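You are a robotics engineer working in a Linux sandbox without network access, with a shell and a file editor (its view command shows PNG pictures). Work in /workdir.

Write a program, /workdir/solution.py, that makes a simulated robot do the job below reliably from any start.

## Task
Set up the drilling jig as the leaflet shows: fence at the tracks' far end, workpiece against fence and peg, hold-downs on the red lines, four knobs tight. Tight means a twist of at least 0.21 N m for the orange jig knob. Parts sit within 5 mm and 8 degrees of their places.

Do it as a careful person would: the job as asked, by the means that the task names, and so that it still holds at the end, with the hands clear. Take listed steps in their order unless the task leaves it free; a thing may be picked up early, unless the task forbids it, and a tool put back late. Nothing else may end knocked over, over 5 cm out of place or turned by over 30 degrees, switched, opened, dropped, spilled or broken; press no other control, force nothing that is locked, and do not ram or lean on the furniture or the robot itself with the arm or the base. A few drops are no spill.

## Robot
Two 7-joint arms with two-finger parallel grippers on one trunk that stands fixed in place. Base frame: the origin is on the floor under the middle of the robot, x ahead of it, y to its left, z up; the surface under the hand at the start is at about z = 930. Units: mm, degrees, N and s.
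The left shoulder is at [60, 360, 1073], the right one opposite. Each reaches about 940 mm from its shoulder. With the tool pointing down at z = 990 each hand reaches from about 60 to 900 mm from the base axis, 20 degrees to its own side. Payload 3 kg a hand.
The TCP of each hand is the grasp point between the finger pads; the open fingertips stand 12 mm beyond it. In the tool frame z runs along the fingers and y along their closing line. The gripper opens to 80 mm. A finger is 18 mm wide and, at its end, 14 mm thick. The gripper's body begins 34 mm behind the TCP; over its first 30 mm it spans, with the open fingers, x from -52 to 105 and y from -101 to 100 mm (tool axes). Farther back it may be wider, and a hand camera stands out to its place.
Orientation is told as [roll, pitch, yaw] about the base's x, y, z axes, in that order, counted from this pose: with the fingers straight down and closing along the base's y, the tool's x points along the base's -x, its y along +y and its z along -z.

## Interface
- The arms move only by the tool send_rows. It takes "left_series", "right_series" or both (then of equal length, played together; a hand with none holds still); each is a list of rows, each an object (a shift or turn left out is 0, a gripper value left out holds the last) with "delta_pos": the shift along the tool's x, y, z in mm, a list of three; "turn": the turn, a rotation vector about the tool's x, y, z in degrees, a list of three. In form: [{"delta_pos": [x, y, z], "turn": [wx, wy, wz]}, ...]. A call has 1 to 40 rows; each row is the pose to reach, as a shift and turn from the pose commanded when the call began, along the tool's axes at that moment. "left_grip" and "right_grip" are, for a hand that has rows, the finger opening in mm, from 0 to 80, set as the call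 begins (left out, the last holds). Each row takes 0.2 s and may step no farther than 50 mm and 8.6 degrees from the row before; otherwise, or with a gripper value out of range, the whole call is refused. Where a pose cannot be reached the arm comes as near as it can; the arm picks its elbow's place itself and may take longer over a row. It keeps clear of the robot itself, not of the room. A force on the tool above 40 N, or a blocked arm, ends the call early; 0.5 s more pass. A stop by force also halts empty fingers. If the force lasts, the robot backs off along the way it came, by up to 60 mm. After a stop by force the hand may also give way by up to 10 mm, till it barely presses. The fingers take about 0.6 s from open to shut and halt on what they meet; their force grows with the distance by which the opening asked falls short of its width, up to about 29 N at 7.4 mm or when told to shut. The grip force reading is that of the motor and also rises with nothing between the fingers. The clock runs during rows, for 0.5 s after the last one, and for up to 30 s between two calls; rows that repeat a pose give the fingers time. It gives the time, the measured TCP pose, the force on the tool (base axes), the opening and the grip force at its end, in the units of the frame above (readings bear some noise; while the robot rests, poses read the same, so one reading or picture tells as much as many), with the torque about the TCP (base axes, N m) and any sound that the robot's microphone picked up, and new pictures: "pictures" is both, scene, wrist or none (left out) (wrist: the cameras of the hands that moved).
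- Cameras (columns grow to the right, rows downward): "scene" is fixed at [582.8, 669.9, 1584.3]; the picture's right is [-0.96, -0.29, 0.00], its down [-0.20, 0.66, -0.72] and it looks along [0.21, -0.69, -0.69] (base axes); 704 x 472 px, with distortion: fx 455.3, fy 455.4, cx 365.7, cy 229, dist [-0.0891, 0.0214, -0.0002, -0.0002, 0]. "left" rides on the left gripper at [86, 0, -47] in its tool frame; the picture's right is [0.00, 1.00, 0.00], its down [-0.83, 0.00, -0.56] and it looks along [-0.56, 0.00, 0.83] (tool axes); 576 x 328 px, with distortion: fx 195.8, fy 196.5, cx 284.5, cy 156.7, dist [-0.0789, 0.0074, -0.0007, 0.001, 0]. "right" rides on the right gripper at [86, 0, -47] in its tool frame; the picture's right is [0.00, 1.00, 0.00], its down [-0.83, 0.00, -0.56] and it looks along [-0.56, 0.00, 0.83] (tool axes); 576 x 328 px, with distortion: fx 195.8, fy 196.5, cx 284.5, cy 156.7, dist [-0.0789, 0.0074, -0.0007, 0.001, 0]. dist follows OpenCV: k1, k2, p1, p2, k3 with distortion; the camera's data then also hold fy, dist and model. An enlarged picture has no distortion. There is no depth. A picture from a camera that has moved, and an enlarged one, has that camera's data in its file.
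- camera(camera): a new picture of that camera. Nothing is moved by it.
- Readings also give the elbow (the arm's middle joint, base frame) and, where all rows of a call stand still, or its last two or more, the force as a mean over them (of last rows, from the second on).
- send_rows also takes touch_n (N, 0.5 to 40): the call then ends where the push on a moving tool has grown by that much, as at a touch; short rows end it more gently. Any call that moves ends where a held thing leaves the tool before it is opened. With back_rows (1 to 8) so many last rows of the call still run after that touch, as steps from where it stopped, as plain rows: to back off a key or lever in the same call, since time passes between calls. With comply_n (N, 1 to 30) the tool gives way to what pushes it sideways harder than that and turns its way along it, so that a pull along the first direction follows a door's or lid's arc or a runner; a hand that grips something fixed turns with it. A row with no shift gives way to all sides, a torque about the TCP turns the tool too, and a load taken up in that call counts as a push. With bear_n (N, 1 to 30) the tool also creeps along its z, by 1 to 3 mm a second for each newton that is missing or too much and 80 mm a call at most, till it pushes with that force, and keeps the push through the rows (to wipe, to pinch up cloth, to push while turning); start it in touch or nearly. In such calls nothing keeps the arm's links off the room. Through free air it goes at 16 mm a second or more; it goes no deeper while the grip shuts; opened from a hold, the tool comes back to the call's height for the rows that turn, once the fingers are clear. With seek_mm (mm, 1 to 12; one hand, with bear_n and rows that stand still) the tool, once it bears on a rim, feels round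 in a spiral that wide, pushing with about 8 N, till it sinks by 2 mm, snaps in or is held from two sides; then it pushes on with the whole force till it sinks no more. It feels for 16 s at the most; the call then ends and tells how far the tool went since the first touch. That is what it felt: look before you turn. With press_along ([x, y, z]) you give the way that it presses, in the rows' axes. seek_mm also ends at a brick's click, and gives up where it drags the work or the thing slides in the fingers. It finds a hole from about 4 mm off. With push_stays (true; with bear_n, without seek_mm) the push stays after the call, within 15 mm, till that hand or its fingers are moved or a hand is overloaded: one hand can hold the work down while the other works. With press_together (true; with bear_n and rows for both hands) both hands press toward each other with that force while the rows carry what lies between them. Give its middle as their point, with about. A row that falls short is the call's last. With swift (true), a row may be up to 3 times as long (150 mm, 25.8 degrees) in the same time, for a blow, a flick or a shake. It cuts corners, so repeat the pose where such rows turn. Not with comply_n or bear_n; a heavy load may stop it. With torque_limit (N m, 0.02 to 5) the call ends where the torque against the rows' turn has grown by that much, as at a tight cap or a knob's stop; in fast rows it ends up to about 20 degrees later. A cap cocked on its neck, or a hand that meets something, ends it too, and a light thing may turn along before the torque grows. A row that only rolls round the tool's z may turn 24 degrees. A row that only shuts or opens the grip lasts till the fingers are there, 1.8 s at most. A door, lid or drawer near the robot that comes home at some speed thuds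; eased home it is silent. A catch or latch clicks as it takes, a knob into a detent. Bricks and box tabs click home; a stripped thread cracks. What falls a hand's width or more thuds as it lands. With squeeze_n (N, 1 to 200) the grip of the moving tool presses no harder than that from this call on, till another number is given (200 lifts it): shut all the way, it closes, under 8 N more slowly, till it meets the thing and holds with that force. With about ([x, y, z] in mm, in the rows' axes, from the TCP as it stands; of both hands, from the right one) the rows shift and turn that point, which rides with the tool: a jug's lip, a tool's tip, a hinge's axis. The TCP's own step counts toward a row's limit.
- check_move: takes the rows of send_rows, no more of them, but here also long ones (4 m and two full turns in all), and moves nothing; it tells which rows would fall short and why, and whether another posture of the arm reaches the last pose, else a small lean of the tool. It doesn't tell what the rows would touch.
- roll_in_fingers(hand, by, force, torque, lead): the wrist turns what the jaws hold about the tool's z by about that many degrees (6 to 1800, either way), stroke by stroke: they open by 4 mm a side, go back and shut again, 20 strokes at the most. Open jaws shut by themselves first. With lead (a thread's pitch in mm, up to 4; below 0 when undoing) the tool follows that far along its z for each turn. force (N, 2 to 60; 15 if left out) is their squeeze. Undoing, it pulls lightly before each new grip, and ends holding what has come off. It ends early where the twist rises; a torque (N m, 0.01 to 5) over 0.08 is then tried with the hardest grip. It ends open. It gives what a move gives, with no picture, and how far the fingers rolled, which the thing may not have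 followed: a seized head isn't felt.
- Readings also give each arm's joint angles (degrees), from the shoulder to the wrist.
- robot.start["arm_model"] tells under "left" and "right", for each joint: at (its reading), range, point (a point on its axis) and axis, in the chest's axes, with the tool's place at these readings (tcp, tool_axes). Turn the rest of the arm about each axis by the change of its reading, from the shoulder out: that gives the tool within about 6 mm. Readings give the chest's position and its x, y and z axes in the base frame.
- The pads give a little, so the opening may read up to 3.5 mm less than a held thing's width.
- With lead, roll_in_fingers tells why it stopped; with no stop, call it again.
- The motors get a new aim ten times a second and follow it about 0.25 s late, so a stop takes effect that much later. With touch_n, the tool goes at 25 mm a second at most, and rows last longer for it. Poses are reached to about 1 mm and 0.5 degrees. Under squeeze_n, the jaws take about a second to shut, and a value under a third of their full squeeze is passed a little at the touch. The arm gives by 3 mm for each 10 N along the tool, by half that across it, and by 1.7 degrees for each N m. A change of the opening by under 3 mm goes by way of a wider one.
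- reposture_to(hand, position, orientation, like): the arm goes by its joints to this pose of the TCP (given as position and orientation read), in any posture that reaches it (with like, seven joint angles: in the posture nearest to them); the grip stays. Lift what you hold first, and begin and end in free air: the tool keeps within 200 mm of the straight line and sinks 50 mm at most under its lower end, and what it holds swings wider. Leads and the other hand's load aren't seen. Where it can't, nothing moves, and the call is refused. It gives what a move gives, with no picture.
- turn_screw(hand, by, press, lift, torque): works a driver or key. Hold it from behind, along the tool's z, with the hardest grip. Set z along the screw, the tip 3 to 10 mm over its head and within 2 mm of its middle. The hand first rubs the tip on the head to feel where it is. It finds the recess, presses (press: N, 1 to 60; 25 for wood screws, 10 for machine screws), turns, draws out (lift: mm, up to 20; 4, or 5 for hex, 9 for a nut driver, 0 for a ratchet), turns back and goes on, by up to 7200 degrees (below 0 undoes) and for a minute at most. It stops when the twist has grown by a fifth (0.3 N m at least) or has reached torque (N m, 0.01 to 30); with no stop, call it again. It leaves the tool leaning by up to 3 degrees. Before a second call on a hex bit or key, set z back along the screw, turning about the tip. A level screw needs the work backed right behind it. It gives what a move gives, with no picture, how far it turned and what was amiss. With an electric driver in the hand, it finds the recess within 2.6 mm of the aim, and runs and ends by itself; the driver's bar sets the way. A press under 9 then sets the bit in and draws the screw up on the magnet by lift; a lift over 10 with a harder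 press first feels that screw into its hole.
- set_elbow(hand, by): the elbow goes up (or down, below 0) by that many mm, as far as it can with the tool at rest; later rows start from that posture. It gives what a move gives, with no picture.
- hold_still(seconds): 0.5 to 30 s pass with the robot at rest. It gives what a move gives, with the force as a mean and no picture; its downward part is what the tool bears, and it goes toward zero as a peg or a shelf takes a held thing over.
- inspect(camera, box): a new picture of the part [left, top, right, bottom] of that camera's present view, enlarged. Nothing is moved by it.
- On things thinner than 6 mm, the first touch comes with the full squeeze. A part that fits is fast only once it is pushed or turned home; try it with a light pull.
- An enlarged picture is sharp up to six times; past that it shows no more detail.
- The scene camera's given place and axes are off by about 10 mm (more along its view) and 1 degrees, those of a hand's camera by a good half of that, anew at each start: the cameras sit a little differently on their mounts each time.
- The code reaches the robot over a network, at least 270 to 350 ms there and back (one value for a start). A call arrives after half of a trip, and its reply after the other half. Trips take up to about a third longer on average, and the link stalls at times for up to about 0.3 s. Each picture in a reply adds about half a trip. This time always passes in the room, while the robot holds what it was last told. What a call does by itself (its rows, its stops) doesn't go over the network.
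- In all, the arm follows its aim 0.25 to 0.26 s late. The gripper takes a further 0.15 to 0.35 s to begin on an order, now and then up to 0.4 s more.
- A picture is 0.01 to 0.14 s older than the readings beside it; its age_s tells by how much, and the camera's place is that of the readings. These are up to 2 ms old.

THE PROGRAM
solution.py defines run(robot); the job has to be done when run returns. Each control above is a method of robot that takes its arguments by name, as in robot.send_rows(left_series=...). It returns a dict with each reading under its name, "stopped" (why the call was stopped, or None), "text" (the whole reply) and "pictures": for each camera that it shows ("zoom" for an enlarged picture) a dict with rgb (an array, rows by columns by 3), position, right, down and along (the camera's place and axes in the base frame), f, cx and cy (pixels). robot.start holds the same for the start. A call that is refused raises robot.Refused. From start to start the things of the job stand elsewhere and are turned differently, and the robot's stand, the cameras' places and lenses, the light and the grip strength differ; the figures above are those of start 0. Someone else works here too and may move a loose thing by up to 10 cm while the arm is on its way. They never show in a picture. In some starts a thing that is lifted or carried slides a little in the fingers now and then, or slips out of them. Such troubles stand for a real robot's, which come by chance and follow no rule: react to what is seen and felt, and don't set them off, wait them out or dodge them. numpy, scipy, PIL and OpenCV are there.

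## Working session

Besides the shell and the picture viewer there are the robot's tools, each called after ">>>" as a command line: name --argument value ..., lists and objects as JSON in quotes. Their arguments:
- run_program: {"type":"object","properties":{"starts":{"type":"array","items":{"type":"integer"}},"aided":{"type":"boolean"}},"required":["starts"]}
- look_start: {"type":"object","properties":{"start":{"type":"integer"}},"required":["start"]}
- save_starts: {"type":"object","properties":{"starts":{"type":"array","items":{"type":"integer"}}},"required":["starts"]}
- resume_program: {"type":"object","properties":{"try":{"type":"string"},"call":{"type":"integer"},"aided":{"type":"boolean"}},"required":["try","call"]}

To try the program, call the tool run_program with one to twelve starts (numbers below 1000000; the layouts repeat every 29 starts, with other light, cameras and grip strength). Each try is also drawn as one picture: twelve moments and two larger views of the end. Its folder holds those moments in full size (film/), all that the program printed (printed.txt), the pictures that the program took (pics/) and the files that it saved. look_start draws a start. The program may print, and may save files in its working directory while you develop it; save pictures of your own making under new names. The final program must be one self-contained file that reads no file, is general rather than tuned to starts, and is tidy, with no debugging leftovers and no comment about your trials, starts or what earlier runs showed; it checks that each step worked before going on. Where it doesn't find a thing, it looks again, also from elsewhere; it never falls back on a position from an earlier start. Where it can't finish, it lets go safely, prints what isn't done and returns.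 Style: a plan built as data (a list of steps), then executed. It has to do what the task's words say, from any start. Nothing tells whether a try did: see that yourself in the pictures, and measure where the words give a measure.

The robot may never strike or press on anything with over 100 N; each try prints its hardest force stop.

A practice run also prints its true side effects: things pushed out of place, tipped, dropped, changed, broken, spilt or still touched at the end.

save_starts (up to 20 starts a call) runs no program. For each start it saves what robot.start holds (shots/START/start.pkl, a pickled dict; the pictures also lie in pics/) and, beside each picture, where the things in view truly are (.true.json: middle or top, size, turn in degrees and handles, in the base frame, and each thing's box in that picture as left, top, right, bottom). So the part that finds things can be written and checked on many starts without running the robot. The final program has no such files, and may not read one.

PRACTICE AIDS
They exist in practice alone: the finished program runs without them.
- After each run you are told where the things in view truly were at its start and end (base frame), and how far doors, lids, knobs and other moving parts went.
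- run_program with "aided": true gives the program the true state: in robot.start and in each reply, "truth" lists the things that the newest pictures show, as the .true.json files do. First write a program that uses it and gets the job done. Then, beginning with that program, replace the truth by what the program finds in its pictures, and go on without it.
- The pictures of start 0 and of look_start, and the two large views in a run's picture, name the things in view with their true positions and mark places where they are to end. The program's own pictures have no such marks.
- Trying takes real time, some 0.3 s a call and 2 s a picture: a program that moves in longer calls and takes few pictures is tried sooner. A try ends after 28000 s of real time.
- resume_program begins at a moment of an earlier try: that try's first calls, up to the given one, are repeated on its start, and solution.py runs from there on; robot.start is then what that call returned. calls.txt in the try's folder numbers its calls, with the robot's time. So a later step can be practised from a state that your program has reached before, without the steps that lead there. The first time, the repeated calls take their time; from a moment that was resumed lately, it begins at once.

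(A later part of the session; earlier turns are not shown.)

```bash
cd /workdir; cat src/e_hand.py src/f_cell.py
```

```text
# ---------------------------------------------------------------- moving

DOWN = np.diag([-1., 1, -1, 1])     # the tool with its fingers straight down, closing along the base's y
WIDE_OPEN = 80
FULL_REACH = 711                    # from the shoulder to the wrist, short of a straight elbow
CEILING = 1135                      # the hand stays under what hangs over the bench


def tool_pose(settings):
    """The tool's pose from its place, its twist about the vertical and its lean toward x and y."""
    x, y, z, twist, lean_x, lean_y = settings
    return shift(x, y, z) @ turn((lean_y, -lean_x, 0)) @ turn(twist * Z) @ DOWN


def between(a, b, mm, degrees):
    """Even steps from pose a to pose b, without a."""
    step = difference(a, b)
    count = int(max(distance(a, b) / (mm, degrees))) + 1
    return [moved(a, step * (k + 1) / count) for k in range(count)]


class Hand:
    """One arm with its gripper and camera. aim is the pose last commanded, at the one last read."""

    def __init__(self, robot, name, side):
        self.robot, self.name, self.side = robot, name, side
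        self.shoulder = np.array([60, 360 * side, 1073])
        self.rest = tool_pose((400, 420 * side, 1120, 0, 0, 0))
        self.lens = {key: robot.start['pictures'][name][key] for key in ('f', 'cx', 'cy', 'dist')}
        self.mount, self.cast = MOUNT, np.float32([.1, .12])
        self.load = self.held = None        # the thing in the fingers, and its pose in the tool's frame
        self.source = None                  # the tool's pose when it took that thing
        self.read(robot.start)
        self.aim = self.at

    def read(self, reply):
        position, angles, self.gap, self.force, self.moment, self.elbow = (
            np.array(reply[f'{self.name}_{key}'], float)[()]
            for key in ('position', 'orientation', 'finger_gap', 'force', 'moment', 'elbow'))
        self.at = shift(position) @ turn(Rotation.from_euler('xyz', angles, degrees=True).as_rotvec(degrees=True)) @ DOWN

    @property
    def parked(self):
        return distance(self.aim, self.rest)[0] < 30

    def posture(self, tools):
        """For tool poses: the wrist's place from the shoulder, the arm's bearing and the hand's spin on the arm."""
        axis = tools[..., :3, 2]
        arm = place_of(tools) - 207 * axis - self.shoulder
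        wrist = arm - 88 * unit(arm - dot(arm, axis)[..., None] * axis)
        twist = np.degrees(np.arctan2(-tools[..., 1, 0] - tools[..., 0, 1], tools[..., 1, 1] - tools[..., 0, 0]))
        bearing = heading(arm) - 45 * self.side
        return wrist, bearing, wrap(twist - bearing)

    def settings(self, tool):
        """The reverse of tool_pose, with the twist that the wrist can take."""
        _, bearing, spin = self.posture(tool)
        return np.r_[place_of(tool), bearing + spin, unit(tool[:2, 2]) * lean_of(tool)]

    def strain(self, tools):
        """What tool poses cost the arm; infinite where it can't take them."""
        wrist, _, spin = self.posture(tools)
        reach, lean = np.linalg.norm(wrist, axis=-1), lean_of(tools)
        sideways = np.degrees(abs(dot(np.cross(Z, unit(wrist)), tools[..., :3, 2])))
        spare = 152 - .4 * sideways - abs(spin)
        costs = (lean / 20) ** 2 + (sideways / 30) ** 2 + np.maximum(reach - 700, 0) / 5 + (spin / 130) ** 4
        return np.where((tools[..., 2, 2] < -.4) & (reach <= FULL_REACH) & (spare >= 0), costs, np.inf)

    def costs(self, ground, tools, gaps):
        """Strain and crowding together."""
        costs = self.strain(tools)
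        able = np.isfinite(costs)
        able[able] = ground.above(self.posture(tools[able])[0] + self.shoulder, 14) > 68
        costs[~able] = np.inf
        costs[able] += ground.crowding(tools[able], np.broadcast_to(gaps, able.shape)[able])
        return costs

    def within_reach(self, tool):
        """The pose drawn toward the shoulder as far as needed."""
        for _ in range(4):
            wrist = self.posture(tool)[0]
            tool = shift(-unit(wrist * (1, 1, 0)) * max(np.linalg.norm(wrist) - FULL_REACH - 1, 0)) @ tool
        return tool

    def sweep(self, a, b, mm, degrees):
        """Reachable poses from settings a to settings b, without a."""
        count = int(max(np.linalg.norm((b - a).reshape(2, 3), axis=1) / (mm, degrees))) + 1
        return [self.within_reach(tool_pose(settings)) for settings in np.linspace(a, b, count + 1)[1:]]

    def rows(self, poses):
        """The poses as steps from the aim, with turns that run on past half a circle."""
        rows, turned = [], np.zeros(3)
        for pose in poses:
            step, vector = difference(self.aim, pose).reshape(2, 3)
            turned = min(vector, vector - 360 * unit(vector), key=lambda option: np.linalg.norm(option - turned))
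            rows.append(dict(delta_pos=step.tolist(), turn=turned.tolist()))
        return {f'{self.name}_series': rows}

    def can_follow(self, poses):
        """Ask the robot whether the arm gets through these poses."""
        try:
            return 'fall short' not in self.robot.check_move(**self.rows(poses[::-len(poses) // 40][::-1]))['text']
        except self.robot.Refused:
            return True

    def can_visit(self, *poses):
        stops = [self.settings(pose) for pose in (self.aim, *poses)]
        return self.can_follow([pose for a, b in zip(stops, stops[1:]) for pose in self.sweep(a, b, 100, 25)])

    def follow(self, poses, gap=None, **options):
        """Send the poses as rows; True if a touch or a torque ended the move."""
        if gap is not None:
            options[f'{self.name}_grip'] = float(min(gap, WIDE_OPEN))
        for first in range(0, len(poses), 40):
            reply = self.robot.send_rows(**self.rows(poses[first:first + 40]), **options)
            self.read(reply)
            stop, last = reply['stopped'], poses[first:first + 40][-1]
            missed = (distance(last, self.at) > (15, 6)).any()
            self.aim = self.at if stop or missed or 'out of reach' in reply['text'] else last
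            if self.load and self.gap < 3:
                raise Trouble(f'the {self.load.kind} slipped out of the fingers')
            if stop and 'asked' in stop:
                return True
            if stop or missed:
                raise Trouble(f'the {self.name} hand did not get there: {stop or "out of reach"}')
        return False

    def slide(self, goal, mm=20, **options):
        """Go straight, at mm a row."""
        return self.follow(between(self.aim, goal, mm, 8), **options)

    def settle(self, goal, tolerance=.7):
        """Take up what the joints' friction leaves of a move."""
        points = apply(self.held, self.load.shape.corners) if self.load else grid((-15, 15), (-15, 15), [0])
        for _ in range(3):
            if np.linalg.norm(apply(self.at, points) - apply(goal, points), axis=1).max() < tolerance:
                break
            if np.linalg.norm(self.force) > 10:
                raise Trouble(f'something is in the way of the {self.name} hand')
            self.follow(between(self.aim, moved(self.aim, .7 * difference(self.at, goal)), 2, 1))
        self.aim = self.at

    def raise_elbow(self):
        """The elbow drifts sideways with each move, which costs the wrist its range."""
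        aside = unit(np.cross(Z, self.posture(self.at)[0]))
        if abs((self.elbow - self.shoulder) @ aside) > 70:
            self.read(self.robot.set_elbow(hand=self.name, by=200))
            self.aim = self.at

    def swing(self, ground, goal):
        """Rise, and go by the joints to high over a pose. That undoes a wound-up wrist or shoulder."""
        near = np.linspace(place_of(self.aim), place_of(goal), 8)[:, None] + grid(span(120, 10), span(120, 10), [0])
        height = min((near[..., 2] - ground.above(near)).max(), CEILING - 90) + 130
        start = self.settings(self.aim)
        self.follow(self.sweep(start, np.maximum(start, np.r_[start[:2], height, start[3:]]), 20, 8))
        over = self.within_reach(shift(max(height - goal[2, 3], 0) * Z) @ goal)
        wrist, _, spin = self.posture(over)
        self.read(self.robot.reposture_to(
            hand=self.name, position=place_of(over).tolist(),
            orientation=Rotation.from_matrix((over @ DOWN)[:3, :3]).as_euler('xyz', degrees=True).tolist(),
            like=[float(-self.side * heading(wrist)), 0, 0, 110, 0, 60, float(self.side * spin - 45)]))
        self.aim = self.at

    def set_fingers(self, gap):
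        self.follow([self.aim], gap)

    def headroom(self, ground, tools, *gaps):
        """How high the hand and its load are over the ground near them."""
        points = [apply(tools, BODY), *(finger_points(tools, np.full(len(tools), gap)) for gap in gaps)]
        if self.load:
            points.append(apply(tools @ self.held, self.load.shape.edges[::2, 0]))
        return ground.above(np.concatenate(points, 1), 12).min(1)

    def route(self, ground, goal, gap):
        """Up, across as low as is safe, and down; gives the way up and the rest."""
        start, end = self.settings(self.aim), self.settings(goal)
        way = np.array([self.aim, *self.sweep(start, end, 35, 7.5)])
        for _ in range(2):
            need = maximum_filter1d(way[:, 2, 3] + 12 - self.headroom(ground, way, self.gap, gap), 3)
            need = np.minimum(np.maximum.accumulate(need), np.maximum.accumulate(need[::-1])[::-1])
            lifts = np.maximum(np.minimum(need, CEILING) - way[:, 2, 3], 0)
            way = np.array([self.within_reach(shift(lift * Z) @ tool) for lift, tool in zip(lifts, way)])
        across = [pose for a, b in zip(way, way[1:]) for pose in between(a, b, 48, 8.4)]
        up, down = self.sweep(start, self.settings(way[0]), 18, 8), self.sweep(self.settings(way[-1]), end, 18, 8)
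        return up, up[-1:] + across + across[-1:] * (len(down) > 1) + down

    def travel(self, ground, goal, gap=None):
        """Go to a pose over whatever lies between, by the joints if the arm can't follow the plain way."""
        for swung in (False, True):
            up, rest = self.route(ground, goal, self.gap if gap is None else gap)
            if self.can_follow(up + rest):
                break
            if swung:
                raise Trouble(f'the {self.name} hand cannot get there')
            self.swing(ground, goal)
        if gap is not None and abs(gap - self.gap) > 3 and up[-1][2, 3] > self.aim[2, 3] + 3:
            self.follow(up)
            up = []
        self.follow(up + rest, gap)
        self.raise_elbow()

    def look(self, point=None, size=None):
        """The camera's whole picture, or size mm of it round a point."""
        whole = np.array([576, 328])
        box = np.r_[0, 0, whole]
        if point is not None:
            seen = apply(inverse(self.at @ self.mount), point[None])[0]
            flat = seen[:2] / max(seen[2], 20)
            square = min(flat @ flat, 3)
            bent = flat * (1 + self.lens['dist'][0] * square + self.lens['dist'][1] * square ** 2)
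            half = np.clip(size * self.lens['f'] / max(seen[2], 20) * np.hypot(1, flat[1]) / whole[1], .17, 1) * whole / 2
            centre = np.clip(self.lens['f'] * bent + (self.lens['cx'], self.lens['cy']), half, whole - half)
            box = np.r_[centre - half, centre + half]
        return View(self.robot.inspect(camera=self.name, box=box.round().astype(int).tolist())['pictures']['zoom'], self)


# ---------------------------------------------------------------- knowing where things are

FOUND = .42     # the least score of a fit that is believed
# Hand places in the table's frame for the left hand, mirrored for the right: x, y, z, twist, lean.
CALIBRATION_STATIONS = [((-110, -70, 112, 0, 0, 0), [(30, -100, 0), (-80, -100, 0), (-80, 100, 0)]),
                        ((-90, 130, 112, 0, 0, 0), [(30, 100, 0), (-80, 100, 0)]),
                        ((-30, 150, 110, -95, 0, 0), [(50, 90, 0), (-80, 100, 0)]),
                        ((40, 10, 122, -185, 22, 0), [(50, 90, 0), (50, -100, 0)])]
SURVEY_STATIONS = [[(-1, (40, 30, 140, -180, 25, 0)), (-1, (60, 290, 150, -180, 25, 0)), (-1, (-130, 290, 150, -180, 25, 0)),
                    (1, (-190, 30, 150, -180, 25, 0)), (1, (-130, 290, 150, -180, 25, 0)), (1, (60, 290, 150, -180, 25, 0))],
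                   [(side, (x, y, 125, -165, 25, 0)) for side in (1, -1)
                    for x, y in ((90, 90), (90, 220), (60, 400), (-60, 450), (-60, 240), (-190, 430), (-200, 170), (-70, 60))]]


@dataclass(eq=False)
class Thing:
    kind: str
    pose: np.ndarray
    views: list     # pictures that show it where it lies
    score: float

    @property
    def shape(self):
        return KINDS[self.kind].shape

    @property
    def middle(self):
        return apply(self.pose, self.shape.middle[None])[0]


class Cell:
    """The two hands and what is known of the table and the parts."""

    def __init__(self, robot):
        self.hands = {1: Hand(robot, 'left', 1), -1: Hand(robot, 'right', -1)}
        self.table = shift(730, 0, 930 - BENCH)
        self.refusal, self.calibrated, self.table_drawn = robot.Refused, False, False
        self.base = self.board = self.last_lost = self.last_grip = None
        self.failed_grips = []
        self.things, self.fitted = [], {}       # fitted: the thing in the jig for each step's name
        self.anchor_board()

    def anchor_board(self):
        self.board = (board_shape(), self.table)
        self.base = Ground(self.table[2, 3] + BENCH, [self.board, *bounds(self.table)]).grown(0)

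    def loose(self, *kinds):
        return [thing for thing in self.things if thing.kind in kinds and thing not in self.fitted.values()]

    def missing(self, kind):
        return KINDS[kind].count - sum(thing.kind == kind for thing in self.things)

    def on_table(self, thing, apron=0):
        """Whether a thing lies on the table, or up to apron mm in front of it."""
        x, y, _ = apply(inverse(self.table), thing.middle[None])[0]
        return -120 - apron < x < 120 and abs(y) < 150 + apron / 5

    def forget(self, thing):
        self.last_lost = thing.middle
        self.things = [other for other in self.things if other is not thing]
        self.fitted = {name: other for name, other in self.fitted.items() if other is not thing}

    def parts(self, without=None):
        """Shapes and poses of the things that are not in a hand."""
        away = [without, *(hand.load for hand in self.hands.values())]
        return [(thing.shape, thing.pose) for thing in self.things if thing not in away]

    def pieces(self, without=None, near=None):
        """The table and the parts, or only those near a point."""
        parts = self.parts(without)
        if near is not None:
            parts = [(shape, pose) for shape, pose in parts
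                     if np.linalg.norm(apply(pose, shape.edges[::9, 0]) - near, axis=1).min() < 130]
        return [(TABLE, self.table), *parts]

    def ground(self, without=None):
        return Ground(self.base, self.pieces(without))

    def wariness(self, hand, tools):
        """What tool poses cost for being like grips that went wrong in this step."""
        costs = np.zeros(tools.shape[:-2])
        for tool in (tool for failed, tool in self.failed_grips if failed is hand):
            apart = np.linalg.norm(apply(tools, FINGERS[::12]) - apply(tool, FINGERS[::12]), axis=-1).mean(-1)
            costs += 8 * np.exp(-(apart / 12) ** 2)
        return costs

    def park(self, hand):
        if not hand.parked:
            hand.travel(self.ground(), hand.rest)

    def go(self, hand, goal, gap=None):
        """Bring a hand to a pose, the other one out of the way first."""
        self.park(self.hands[-hand.side])
        hand.travel(self.ground(), goal, gap)

    def visit(self, side, station):
        hand = self.hands[side]
        self.go(hand, hand.within_reach(self.table @ tool_pose(np.multiply(station, (1, side, 1, side, 1, side)))), WIDE_OPEN)
        return hand

    # ---- the table

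    def move_table(self, pose):
        """Note a new pose of the table, and of what is on it."""
        for thing in self.fitted.values():
            thing.pose, thing.views = pose @ inverse(self.table) @ thing.pose, []
        self.table = pose

    def find_table(self):
        """Search for the table, the first time from where the hands are."""
        poses = [self.table @ turn(yaw * Z) for yaw in span(24, 4)]
        stations = [None] * (not self.calibrated) + [(-190, 40, 155, 0, 0, 0), (-60, 120, 155, -180, 25, 0)]
        for station, side in itertools.product(stations, self.hands):
            view = (self.visit(side, station) if station else self.hands[side]).look()
            spread = (30, 30, .01, .01, .01, 5) if self.calibrated else (30, 30, 20, 1, 1, 5)
            fits = [fit([view], TABLE, pose, spread, (12, 8, 6, 4, 3, 2))
                    for _, pose in search(view, TABLE, poses, grid(span(160, 6), span(200, 6), [0]), 6)[:2]]
            pose, score = max(fits, key=lambda result: result[1], default=(None, 0))
            if score > FOUND / (1 + .4 * len(self.fitted) ** .3):
                return self.move_table(shift(*pose[:2, 3], self.table[2, 3]) @ turn(heading(pose[:, 0]) * Z))
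        raise Trouble('the table is not in sight')

    def calibrate_cameras(self):
        """Find the table, feel how high it is, and look at it from several sides with each hand."""
        self.find_table()
        self.anchor_board()
        self.table[2, 3] = self.feel_table(self.hands[1])
        views = []
        for side, hand in self.hands.items():
            wide, close, hues = [], [], []
            for station, marks in CALIBRATION_STATIONS:
                wide.append(self.visit(side, station).look())
                pixels = wide[-1].project(apply(self.table, grid(span(80, 20), span(60, 20), [0])))[0]
                hues.append(sample(wide[-1].colour, pixels[wide[-1].shows(pixels)])[:, 1:])
                close += [hand.look(point, 110) for point in apply(self.table, np.array(marks) * (1, side, 1))]
            hand.cast = np.median(np.concatenate(hues), 0)
            self.table, scores = calibrate(wide + close, calibrate_roughly(wide, self.table), (5, 4, 3, 2, 1.2))
            if np.median(scores) < FOUND:
                raise Trouble(f"the {hand.name} camera's pictures of the table do not agree")
            views += close
        self.table, _ = calibrate(views, self.table, (2, 1.2, 1, 1))
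        self.anchor_board()
        self.calibrated = True

    def feel_table(self, hand):
        over = self.table @ tool_pose((-50, 0, 22, 0, 0, 0))
        self.go(hand, over, 0)
        if not hand.slide(shift(-25 * Z) @ over, 1, touch_n=3):
            raise Trouble('the table is not where it was seen')
        return hand.at[2, 3] - 12.3

    def refit_table(self, view):
        """The table stands free, so it is measured again before it is relied on.

        Few of its edges cross the tracks, so the fit is begun at several places along them.
        """
        fits = []
        for along in span(10, 5):
            pose, score = fit([view], TABLE, self.table @ shift(along * X), (2, 2, .01, .01, .01, .5),
                              (6, 4, 3, 2, 1.2, 1, 1), self.parts())
            fits.append((score - .002 * distance(pose, self.table)[0], pose))
        score, pose = max(fits, key=lambda result: result[0])
        if score < FOUND / 2:
            raise Trouble('the table is not where it was')
        self.move_table(pose)

    # ---- the parts

    def survey(self, kinds=KINDS, near=None):
        """Look round the bench for parts, first near a point; where some are still missing, again from closer."""
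        for thorough, stations in enumerate(SURVEY_STATIONS):
            if near is not None:
                x, y, _ = apply(inverse(self.table), near[None])[0]
                stations = sorted(stations, key=lambda s: np.hypot(s[1][0] + 40 - x, s[0] * s[1][1] - y))
            for side, station in stations:
                if not any(self.missing(kind) for kind in kinds) and (thorough or near is not None):
                    return
                self.scan(self.visit(side, station), kinds)

    def scan(self, hand, kinds):
        """Enlarge each patch of a part's colour that isn't known yet, and try the part's outline on it."""
        wide, eye = hand.look(), place_of(hand.at @ hand.mount)
        for kind in (kind for kind in KINDS if kind in kinds):
            size, ground = KINDS[kind].size, self.ground()
            places = blobs(wide, kind, [(MARKINGS, self.table), (wide.gripper, wide.tool), *self.parts()], ground)
            places = [place for place in places if unit(eye - place)[2] > .64 and on_bench(apply(inverse(self.table), place[None])[0])]
            for place in places[:self.missing(kind) + 2]:
                if any(shape.depth(apply(inverse(pose), place[None]))[0] > -3 for shape, pose in self.parts()):
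                    continue
                view = hand.look(place, size + 40)
                pose, score = locate(kind, [view], place, 10 + size / 5, ground, self.pieces(near=place))
                if score > FOUND:
                    self.enter(Thing(kind, pose, [view], score * view.outline(KINDS[kind].shape, pose).share))

    def enter(self, new):
        """Add a thing; of two in one place, and of too many, the worst seen one goes."""
        self.things.append(new)
        rivals = [thing for thing in self.loose(*KINDS)
                  if np.linalg.norm(thing.middle - new.middle) < 10 + (thing.kind == new.kind) * KINDS[new.kind].size / 8]
        if len(rivals) > 1 or self.missing(new.kind) < 0:
            self.forget(min(rivals if len(rivals) > 1 else self.loose(new.kind), key=lambda thing: thing.score))

    def vantage(self, hand, ground, point, range_, near):
        """The cost and the tool pose of a good look at a point, with little turning from the pose near."""
        tools = []
        for twist, lean in grid(span(180, 30), (0, 15, 30)):
            tool = turn((hand.settings(near)[3] + twist) * Z) @ DOWN @ turn(lean * Y)
            tools.append(hand.within_reach(shift(point - place_of(tool @ hand.mount @ shift(range_ * Z))) @ tool))
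        lifts = np.maximum(12 - hand.headroom(ground, np.array(tools), WIDE_OPEN), 0)
        tools = np.array([shift(lift * Z) @ tool for lift, tool in zip(lifts, tools)])
        cameras = tools @ hand.mount
        sights = place_of(cameras) - point
        slant, aside = (np.degrees(np.arccos(np.clip(dot(unit(sights), axis), -1, 1))) for axis in (Z, -cameras[:, :3, 2]))
        blocked = (ground.above(point + sights[:, None] * np.linspace(.1, .6, 26)[:, None], 2) < 0).any(1)
        turns = np.array([abs(hand.settings(tool)[3] - hand.settings(near)[3]) for tool in tools])
        costs = hand.strain(shift(-Z) @ tools) + turns / 40 + 15 * blocked + np.linalg.norm(sights, axis=1) / 15
        costs += (slant / 28) ** 3 + np.maximum(12 - slant, 0) / 4 + (aside / 20) ** 2 + 1000 * (tools[:, 2, 3] > CEILING)
        return costs.min(), tools[costs.argmin()]

    def view_of(self, point, size, thing=None, hand=None, near=None):
        """Go and take an enlarged picture of a point, with the better hand if none is named."""
        ground, options = self.ground(thing), []
        for each in [hand] if hand else self.hands.values():
            cost, tool = self.vantage(each, ground, point, max(140, size * .55), each.aim if near is None else near)
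            options.append((cost + 4 * each.parked, tool, each))
        _, tool, hand = min(options, key=lambda option: option[0])
        self.go(hand, hand.within_reach(tool), WIDE_OPEN)
        return hand.look(point, size)

    def relocate(self, thing, hand=None, near=None):
        """Measure a loose thing from nearby; if it is gone, forget it and look round from there."""
        kind, size = thing.kind, KINDS[thing.kind].size
        view = self.view_of(thing.middle, size + 30, thing, hand, near)
        place = (thing.middle, 8 + size / 10, self.ground(thing), self.pieces(thing, thing.middle))
        pose, score = locate(kind, [view], *place)
        if score < FOUND:
            self.forget(thing)
            self.scan(view.hand, [kind])
            return False
        if thing.views:
            joint, agreed = locate(kind, [view, thing.views[0]], *place)
            pose = joint if agreed > .8 * score else pose
        if kind == 'fence':
            holes = [view.hand.look(point, 100) for point in apply(pose, grid([0], (-105, 105), [25]))]
            pose, _ = fit(holes, thing.shape, pose, RESTING, (2, 1.2, .8, .7), place[3])
        thing.pose, thing.views, thing.score = pose, [view], score
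        return True

    def confirm(self, thing, hand):
        """A last look from just above a thing, before the fingers go down."""
        view, others = hand.look(thing.middle, KINDS[thing.kind].size + 15), self.pieces(thing, thing.middle)
        pose, score = fit([view, *thing.views], thing.shape, thing.pose, RESTING / (3, 3, 1, 1, 1, 3), (3, 2, 1.2, .8, .7), others)
        if fit([view], thing.shape, pose, RESTING / (9, 9, 1, 1, 1, 9), (1.2, .8, .7), others)[1] < .6 * FOUND:
            raise Trouble(f'the {thing.kind} has been moved')
        thing.pose = pose

    def measure(self, thing, reach=12):
        """Measure a thing in the jig, and the table with it, from a second side if need be; False if it isn't there."""
        top = apply(thing.pose, thing.shape.corners)[:, 2].max()
        point, near = np.r_[thing.middle[:2], max(top - 10, thing.middle[2])], None
        for _ in range(2):
            view = self.view_of(point, KINDS[thing.kind].size + reach, thing, near=near)
            self.refit_table(view.hand.look(point, 220))
            others = self.pieces(thing, point)
            poses = [turn(yaw * Z, place_of(thing.pose)) @ thing.pose for yaw in span(30, 10)]
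            starts = search(view, thing.shape, poses, grid(span(reach, 1.5), span(6, 1.5), [0]), 1.5, others)
            fits = [fit([view], thing.shape, pose, RESTING / (2, 2, 1, 1, 1, 2), (3, 2, 1.2, .8, .7, .7), others)
                    for pose in (thing.pose, *(pose for _, pose in starts[:2]))]
            pose, score = max(fits, key=lambda result: result[1])
            thing.score = score * coloured(view, thing.kind, pose)
            if thing.score > FOUND:
                thing.pose, thing.views = pose, [view]
                return True
            near = turn(150 * Z, place_of(view.tool)) @ view.tool
        return False

    def check_load(self, hand):
        """Look at how the thing sits in the fingers. It counts as slid or swung only if that fits clearly better."""
        thing, pose = hand.load, hand.at @ hand.held
        closing, frame = hand.at[:3, 1], hand.at.copy()
        frame[:3, 2] = unit(pose[:3, 2] - closing * (pose[:3, 2] @ closing) + .01 * frame[:3, 2])
        frame[:3, 0] = np.cross(closing, frame[:3, 2])
        view = hand.look(apply(pose, thing.shape.middle[None])[0], KINDS[thing.kind].size + 25)
        spin, reaches = 10 if thing.kind == 'bolt' else .1, (6, 4, 3, 2, 1.2, .8, .7, .7)
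        firm, score = fit([view], thing.shape, pose, (.15, .15, .15, .15, .3, spin), reaches[3:], frame=frame)
        options = [(score, firm if thing.kind == 'bolt' else pose)]
        for swing, play, doubt in [(0, .5, .2)] + [(swing, 3, .23) for swing in (0, 4, -4, 10, -10)]:
            start = turn(swing * closing, place_of(frame)) @ pose
            slid, score = fit([view], thing.shape, start, (4, .3, 4, .3, play, spin), reaches, frame=frame)
            options.append((score - doubt, slid))
        hand.held = inverse(hand.at) @ max(options, key=lambda option: option[0])[1]
```

```bash
cd /workdir; cat src/g_plan.py src/h_skills.py
```

```text
# ---------------------------------------------------------------- choosing grips

PLAY, LEAST_PLAY = 12, 7    # how much wider than a part the fingers open
HOVER = 30                  # how high over a grip the hand waits
REGRIP = 12                 # what it costs to set a part down for a new grip
# Where on the pad a part is pinched (tool x, z), and what that costs.
MIDDLE, END, CORNERS = [(0, 3, 0)], [(0, 7, 1.5)], [(5, 8.5, 4), (-5, 8.5, 4)]


def pinches(points, closings, width, spots, cost=0., final=True):
    """Rows of tool pose, width, cost and fitness for the jig, for every pitch about each closing line."""
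    rows = []
    for point, closing in itertools.product(points, closings):
        across = X if closing[2] else np.cross(closing, Z)
        frame = shift(point)
        frame[:3, :3] = np.c_[across, closing, np.cross(across, closing)]
        rows += [(frame @ turn(pitch * Y) @ shift(-x, 0, -z), width, cost + extra, final)
                 for pitch in range(0, 360, 10) for x, z, extra in spots]
    return rows


def spokes(step, first=0):
    return [turn(angle * Z)[:3, 0] for angle in range(first, 360, step)]


class Handling:
    """How a kind of part can be held, and how it can rest between two grips."""

    def __init__(self, kind, rests, rows, steepest=1):
        self.shape, self.rests = KINDS[kind].shape, [turn(np.array(rest, float)) for rest in rests]
        rows = [row for row in rows if row[0][2, 2] <= steepest and self.clears(*row[:2])]
        self.tools, self.widths, self.costs, self.final = map(np.array, zip(*rows))

    def clears(self, tool, width):
        """Whether nothing but the pads would touch the part."""
        return (gripper_shape(width + 2).depth(apply(inverse(tool), self.shape.edges[:, 0])).max() < -.7
                and self.shape.depth(apply(tool, BODY)).max() < -4)

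    def efforts(self, hands, ground, poses, rise=HOVER, play=LEAST_PLAY):
        """The cost of each grip with each hand, for the part at each pose and rise mm over it."""
        tools = np.array(poses)[:, None] @ self.tools
        return np.stack([np.maximum(hand.costs(ground, tools, self.widths + play), hand.strain(shift(rise * Z) @ tools))
                         for hand in hands], 1)

    def stages(self, table, ground):
        """Free places to rest a part on: the table's front, and its very edge, where the hand can lean farther."""
        poses, costs = [], []
        for rest, yaw, (inset, y, cost) in itertools.product(self.rests, range(0, 360, 30), ((35, 0, 0), (4, 40, 3), (4, -40, 3))):
            pose = turn(yaw * Z) @ rest
            low, high = (bound(apply(pose, self.shape.corners), 0) for bound in (np.min, np.max))
            pose = table @ shift(TRACK_ENTRY + inset - low[0], y - (low[1] + high[1]) / 2, -low[2]) @ pose
            if ground.above(apply(pose, self.shape.edges[:, 0]), 6).min() > -1:
                poses.append(pose)
                costs.append(cost)
        return poses, np.array(costs)

    def lay_bys(self, board, ground, near):
        """Poses in which the part rests in the clear beside the table, at the spots nearest to a point."""
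        reach = np.linalg.norm(self.shape.corners - self.shape.middle, axis=1).max()
        spots = apply(board, grid(range(-150, 70, 15), [y for y in range(-480, 481, 15) if abs(y) > 220], [0]))
        spots[:, 2] -= ground.above(spots)
        near_by = grid(span(reach + 20, 5), span(reach + 20, 5), [0])
        heights, ranges = ground.above(spots[:, None] + near_by), np.linalg.norm(near_by, axis=1)
        clear = (heights[:, ranges < reach].max(1) < 1) & (heights[:, ranges < reach + 20].min(1) > -1)
        spots = sorted(spots[clear], key=lambda spot: np.linalg.norm(spot - near))
        poses = [turn(yaw * Z) @ rest @ shift(-self.shape.middle) for rest in self.rests for yaw in range(0, 360, 30)]
        return [shift(spot - apply(pose, self.shape.corners)[:, 2].min() * Z) @ pose for spot in spots[:12:4] for pose in poses]


@functools.cache
def handling(kind):
    if kind == 'peg':
        return Handling(kind, [0 * Z, 90 * Y], pinches([9 * Z, 36 * Z], spokes(30), 16, MIDDLE + END + CORNERS))
    if kind == 'bolt':
        return Handling(kind, [0 * Z, 98 * X, 101 * Y],
                        pinches([36 * Z], spokes(30), 7.8, MIDDLE) + pinches([29 * Z], spokes(30), 7.8, MIDDLE + END, .5)
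                        + pinches([23 * Z], spokes(30), 7.8, END + CORNERS, 1), steepest=.2)
    if kind == 'knob':
        return Handling(kind, [0 * Z, 180 * X, 90 * Y],
                        pinches([15.5 * Z], spokes(60), 30.8, MIDDLE + END)
                        + pinches([12.5 * Z], spokes(60), 30.8, END + CORNERS, 1, False)
                        + pinches([12.5 * Z], spokes(60, 30), 34.7, MIDDLE + END + CORNERS, 2, False))
    if kind == 'hold':
        return Handling(kind, [16 * Y, -90 * Y, 90 * X, -90 * X],
                        [row for x in (-24, -10, 4, 18, 32) for row in pinches([(x, 0, 25.8)], (Y, -Y), 24, MIDDLE + END, abs(x) / 20)]
                        + pinches(grid((-24, 4, 32), [0], [28]), (Y, -Y), 24, END, 4)
                        + pinches(grid((0, 14, 28), [0], [25.8]), (Z, -Z), 11.9, MIDDLE + END + CORNERS, 1, False))
    width, height, reach = dict(fence=(50, 22, 60), work=(56, 13, 40))[kind]
    return Handling(kind, [0 * Z], [row for y in span(reach, 10) for row in
                                    pinches([(0, y, height)], (X, -X), width, MIDDLE + END, (y / 25) ** 2)], steepest=-.7)


@dataclass
class Move:
    """One hand takes a thing with one grip and brings it to a goal, in the jig or on the way there."""
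    cost: float
    hand: Hand
    grip: np.ndarray
    width: float
    start: np.ndarray
    goal: np.ndarray
    final: bool


def squared_up(thing):
    """The pose that a thing takes as the fingers close: a hold-down that leans sideways rights itself."""
    roll = (np.degrees(np.arctan2(*thing.pose[2, 1:3])) + 45) % 90 - 45
    if thing.kind != 'hold' or abs(roll) < 8 or abs(thing.pose[2, 0]) > .7:
        return thing.pose
    return thing.pose @ turn(-roll * X, about=(0, 0, 25.8))


def can_be_taken(cell, thing, ground, pose=None):
    pose = squared_up(thing) if pose is None else pose
    return np.isfinite(handling(thing.kind).efforts(cell.hands.values(), ground, [pose])).any()


def moves(cell, thing, seats, regrips):
    """First moves toward one of the seats, the cheapest whole way first.

    seats gives, for the ground, the poses that would do and their efforts.
    """
    grips, hands, ground = handling(thing.kind), list(cell.hands.values()), cell.ground(thing)
    start = squared_up(thing)
    taking = grips.efforts(hands, ground, [start])[0] + grips.costs + [cell.wariness(hand, start @ grips.tools) for hand in hands]
    goals, ahead = seats(ground)
    count = len(goals)
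    stages, extra = grips.stages(cell.table, ground) if regrips and (taking + ahead).min() > REGRIP + 2 else ([], [])
    if stages:
        resting = grips.efforts(hands, ground, stages)
        for _ in range(regrips):
            onward = (resting + grips.costs + ahead.min(0)).min((1, 2)) + REGRIP + extra
            ahead = np.r_[ahead[:count], resting + onward[:, None, None]]
    totals, options = taking + ahead.min(0), []
    for hand, grip in zip(*np.unravel_index(np.argsort(totals, axis=None)[:30], totals.shape)):
        goal = ahead[:, hand, grip].argmin()
        options.append(Move(totals[hand, grip], hands[hand], grips.tools[grip], grips.widths[grip], start,
                            [*goals, *stages][goal], goal < count))
    return [move for move in options if np.isfinite(move.cost)]


def first_possible(cell, options):
    """The first of the moves that the robot itself finds plain going, else the cheapest."""
    if not options:
        raise Trouble('no hand gets at it')
    for move in options[:12]:
        cell.park(cell.hands[-move.hand.side])
        if move.hand.can_visit(move.start @ move.grip, move.goal @ move.grip):
            return move
    return options[0]


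# ---------------------------------------------------------------- taking, setting down and pushing

# Where to try next if a part stands on a rim: along the pads, and along their closing line.
NUDGES = [(0, 0), (1.2, 0), (-1.2, 0), (0, 0), (0, 1.2), (0, -1.2), (2.4, 0), (-2.4, 0),
          (1.6, 1.6), (-1.6, -1.6), (1.6, -1.6), (-1.6, 1.6)]


def opening(ground, tool, width):
    """How far the fingers open round a part: less where there is little room."""
    gaps = width + np.linspace(PLAY, LEAST_PLAY, 4)
    return gaps[np.r_[np.isfinite(ground.crowding(np.array([tool] * 3), gaps[:3] + 2)), True].argmax()]


def close_on(hand, tool, width):
    """Lower the open fingers round something and shut them."""
    gap = hand.gap
    if hand.slide(tool, 4, touch_n=5):
        raise Trouble('the fingers met something on the way down')
    hand.settle(tool, 1)
    hand.set_fingers(0)
    if abs(hand.gap + 1 - width) > 3.2:
        hand.set_fingers(gap)
        raise Trouble('the fingers did not find the part')


def pick(cell, thing, move):
    hand, tool = cell.last_grip = move.hand, move.start @ move.grip
    cell.go(hand, shift(HOVER * Z) @ tool, opening(cell.ground(thing), tool, move.width))
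    cell.confirm(thing, hand)
    close_on(hand, squared_up(thing) @ move.grip, move.width)
    x, _, z, _, pitch, _ = difference(hand.at, squared_up(thing) @ move.grip)
    hand.source = hand.at
    hand.load, hand.held = thing, shift(x, 0, z) @ turn(pitch * Y) @ inverse(move.grip)


def comes_up(hand, touch=9):
    """Lift the load a little; False if something holds it."""
    return not hand.slide(shift(6 * Z) @ hand.aim, 1.5, touch_n=touch)


def release(cell, hand):
    gap = opening(cell.ground(), hand.at, hand.gap + 1)
    hand.load.pose, hand.load.views = hand.at @ hand.held, []
    hand.load = None
    hand.set_fingers(gap)


def line_up(cell, hand, goal, nudge=(0, 0)):
    """Bring the load to a pose in free air, allowing for how it now sits in the fingers."""
    above = shift(8 * Z) @ goal @ inverse(hand.held)
    if distance(hand.aim, above)[0] > 20:
        cell.go(hand, hand.within_reach(above))
    cell.check_load(hand)
    tool = goal @ inverse(hand.held)
    tool = shift(nudge[0] * np.cross(tool[:3, 1], Z) + nudge[1] * tool[:3, 1]) @ tool
    if not np.isfinite(cell.ground().crowding(tool[None], np.array([hand.gap]))[0] + hand.strain(shift(-5 * Z) @ tool)):
        raise Trouble(f'the {hand.load.kind} has slid too far in the fingers')
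    if hand.slide(tool, 4, touch_n=8):
        raise Trouble(f'something is in the way of the {hand.load.kind}')
    hand.settle(tool)


def lower(hand, depth, touch):
    """Feel the load down by up to depth mm and a little more; gives how much of the depth is left."""
    start = hand.at[2, 3]
    hand.slide(shift(-(depth + 3) * Z) @ hand.aim, 1 if depth < 30 else 1.25, touch_n=touch)
    return hand.at[2, 3] - start + depth


def set_down(cell, hand, goal):
    line_up(cell, hand, shift(4 * Z) @ goal)
    lower(hand, 4, 2.5)
    release(cell, hand)


def put_back(cell, hand):
    """Set the load down where it was taken from; if it is held fast, let go of it."""
    if comes_up(hand):
        tool = squared_up(hand.load) @ inverse(hand.held)
        if not np.isfinite(hand.costs(cell.ground(), tool[None], hand.gap + LEAST_PLAY)[0]):
            tool = hand.source
        cell.go(hand, hand.within_reach(shift(15 * Z) @ tool))
        lower(hand, 13, 2.5)
    release(cell, hand)


def take(cell, thing, seats, regrips, guess):
    """Look closely at a thing from where a guessed move would take it, then plan again and grip it; gives the move."""
    if not cell.relocate(thing, guess.hand, guess.start @ guess.grip):
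        raise Trouble(f'the {thing.kind} is no longer where it lay')
    move = first_possible(cell, moves(cell, thing, seats, regrips))
    pick(cell, thing, move)
    return move


def set_aside(cell, thing):
    """Put a loose thing down in the clear beside the table; False if there is no way to."""
    grips = handling(thing.kind)
    poses = grips.lay_bys(cell.board[1], cell.ground(thing), thing.middle)

    def seats(ground):
        return poses, grips.efforts(cell.hands.values(), ground, poses) + lean_of(np.array(poses))[:, None, None] / 20

    for guess in moves(cell, thing, seats, 0)[:1] if poses else []:
        move = take(cell, thing, seats, 0, guess)
        if not comes_up(move.hand):
            raise Trouble(f'the {thing.kind} does not come up')
        set_down(cell, move.hand, move.goal)
        return True
    return False


def slip_over(cell, hand, goal, rise, touch):
    """Lower the load into or over its place, feeling round if it stands on a rim."""
    for nudge in NUDGES:
        line_up(cell, hand, shift(rise * Z) @ goal, nudge)
        left = lower(hand, rise, touch)
        if left < 2.5:
            return
        hand.slide(shift((rise - left + 2) * Z) @ hand.aim, 4)
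    raise Trouble(f'the {hand.load.kind} does not go down into its place')


def pusher(cell, thing, point, way, travel, twists=range(0, 360, 90)):
    """The hand and the pose in which its shut fingertips meet a thing over a point at its foot; None without room."""
    ground, aside, top = cell.ground(thing), np.cross(Z, way), apply(thing.pose, thing.shape.corners)[:, 2].max()
    tools, rises = [], []
    for twist, forward, sideways, rise in grid(twists, (0, 10, 20, 30, 40), span(30, 15), (2.6, 7, 12)):
        tool = turn(sideways * way - forward * aside) @ turn((heading(way) + twist) * Z) @ DOWN
        tool[2, 3] = point[2] + rise - apply(tool, FINGERS)[:, 2].min()
        tips = apply(tool, FINGERS)
        tips = tips[tips[:, 2] < top]
        if len(tips):
            lead = tips[tips @ way > (tips @ way).max() - 1.5]
            tools.append(shift((point - lead.mean(0) + way / 2) * (1, 1, 0)) @ tool)
            rises.append(lead[:, 2].min() - point[2])
    tools, options = np.array(tools), []
    path = np.array([shift(along * way) @ tools for along in np.linspace(-9, travel + 2, 6)])
    for hand in cell.hands.values():
        costs = hand.costs(ground, path, 0).max(0) + hand.costs(cell.ground(), path[0], 0) / 4 + np.array(rises) / 3
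        options.append((costs.min() + 2 * hand.parked, hand, tools[costs.argmin()]))
    cost, hand, tool = min(options, key=lambda option: option[0])
    return (hand, tool) if np.isfinite(cost) else None


def push(cell, thing, point, way, travel, to_stop=False, twists=range(0, 360, 90)):
    """Push a thing by travel mm, or a little farther to a stop; True if it was felt to stop."""
    hand, tool = pusher(cell, thing, point, way, travel, twists) or (None, None)
    if hand is None:
        raise Trouble(f'there is no room to push the {thing.kind}')
    start = shift(-9 * way) @ tool
    cell.go(hand, hand.within_reach(shift(12 * Z) @ start), 0)
    if hand.slide(start, 3, touch_n=4):
        raise Trouble('the fingers met something on the way down')
    hand.settle(start, 1.2)
    stopped = (hand.slide(shift((travel - 4) * way) @ tool, 4, touch_n=8)
               or hand.slide(shift((travel + 3 * to_stop) * way) @ tool, .5, touch_n=3 if to_stop else 6))
    thing.pose, thing.views = shift(max((place_of(hand.at) - place_of(tool)) @ way, 0) * way) @ thing.pose, []
    hand.slide(shift(4 * (Z - way)) @ hand.aim, 3)
    return stopped


def make_room(cell, thing):
    """Push a thing that the fingers can't get round to where they can; False if there is no way."""
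    ground = cell.ground(thing)
    points = apply(thing.pose, thing.shape.edges[:, 0])
    middle, along = points.mean(0), heading(np.linalg.svd((points - points.mean(0))[:, :2], full_matrices=False)[2][0])
    for travel, angle in grid((30, 45, 70, 100), (0, 180, 90, 270)):
        way, aside = turn((along + angle) * Z)[:3, :2].T
        free = ground.above(points + np.linspace(4, travel, 12)[:, None, None] * way, -1).min() > -2
        if free and can_be_taken(cell, thing, ground, shift(travel * way) @ thing.pose):
            back = ((points - middle) @ way)[abs((points - middle) @ aside) < 10].min()
            point = np.r_[(middle + back * way)[:2], points[:, 2].min()]
            if pusher(cell, thing, point, way, travel):
                push(cell, thing, point, way, travel)
                return True
    return False


# ---------------------------------------------------------------- turning

def wind(hand, axis, degrees, step, lead=0, **options):
    """Turn the hand clockwise round an upright axis, sinking by lead mm a turn; True if a torque ended it."""
    angles = np.linspace(0, degrees, int(np.ceil(abs(degrees) / step)) + 1)
    poses = [shift(-lead * angle / 360 * Z) @ turn(-angle * Z, axis) @ hand.aim for angle in angles]
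    return hand.follow(poses, swift=step > 8, **options)


class Strokes:
    """A hand on a knob. It turns the knob any distance by taking new grips within the stroke that the arm allows."""
    WIDTH = 30.8
    OPEN = WIDTH + PLAY

    def __init__(self, hand, knob, seat, tool, stroke, into):
        self.hand, self.knob, self.seat, self.stroke = hand, knob, seat, stroke
        self.start = heading(tool[:, 1]) + into
        angles = np.r_[0:-into:-15, -into:stroke - into + 1:15]
        if not hand.can_follow([turn(-angle * Z, place_of(knob.pose)) @ tool for angle in angles]):
            raise Trouble(f'the {hand.name} hand cannot turn the knob from there')
        close_on(hand, tool, self.WIDTH)

    @property
    def angle(self):
        """How far into its stroke the hand is."""
        return (self.start - heading(self.hand.aim[:, 1]) + 45) % 360 - 45

    def turn(self, degrees, step=17, **options):
        """Turn the knob clockwise, step degrees a row; True if a torque ended it."""
        hand, knob, way = self.hand, self.knob, np.sign(degrees)
        while way * degrees > 1:
            spent = way * (self.stroke * (way > 0) - self.angle) < 5
            if spent:
                wind(hand, place_of(knob.pose), -way * self.stroke, 24, gap=self.OPEN)
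            before, lead = self.angle, PITCH * (knob.pose[2, 3] > self.seat)
            stopped = wind(hand, place_of(knob.pose), np.clip(degrees, -before, self.stroke - before), step, lead,
                           gap=0 if spent else None, **options)
            turned = self.angle - before
            knob.pose = shift(-lead * turned / 360 * Z) @ knob.pose @ turn(-turned * Z)
            degrees -= turned
            if hand.gap < self.WIDTH - 5:
                raise Trouble('the knob is not between the fingers')
            if stopped:
                return True
        return False

    def draw(self, offset):
        """Slide the knob, with its bolt and what that carries, as far as it goes freely."""
        before = place_of(self.hand.aim)
        self.hand.slide(shift(offset) @ self.hand.aim, .5, touch_n=4)
        self.knob.pose = shift((place_of(self.hand.aim) - before) * (1, 1, 0)) @ self.knob.pose
```

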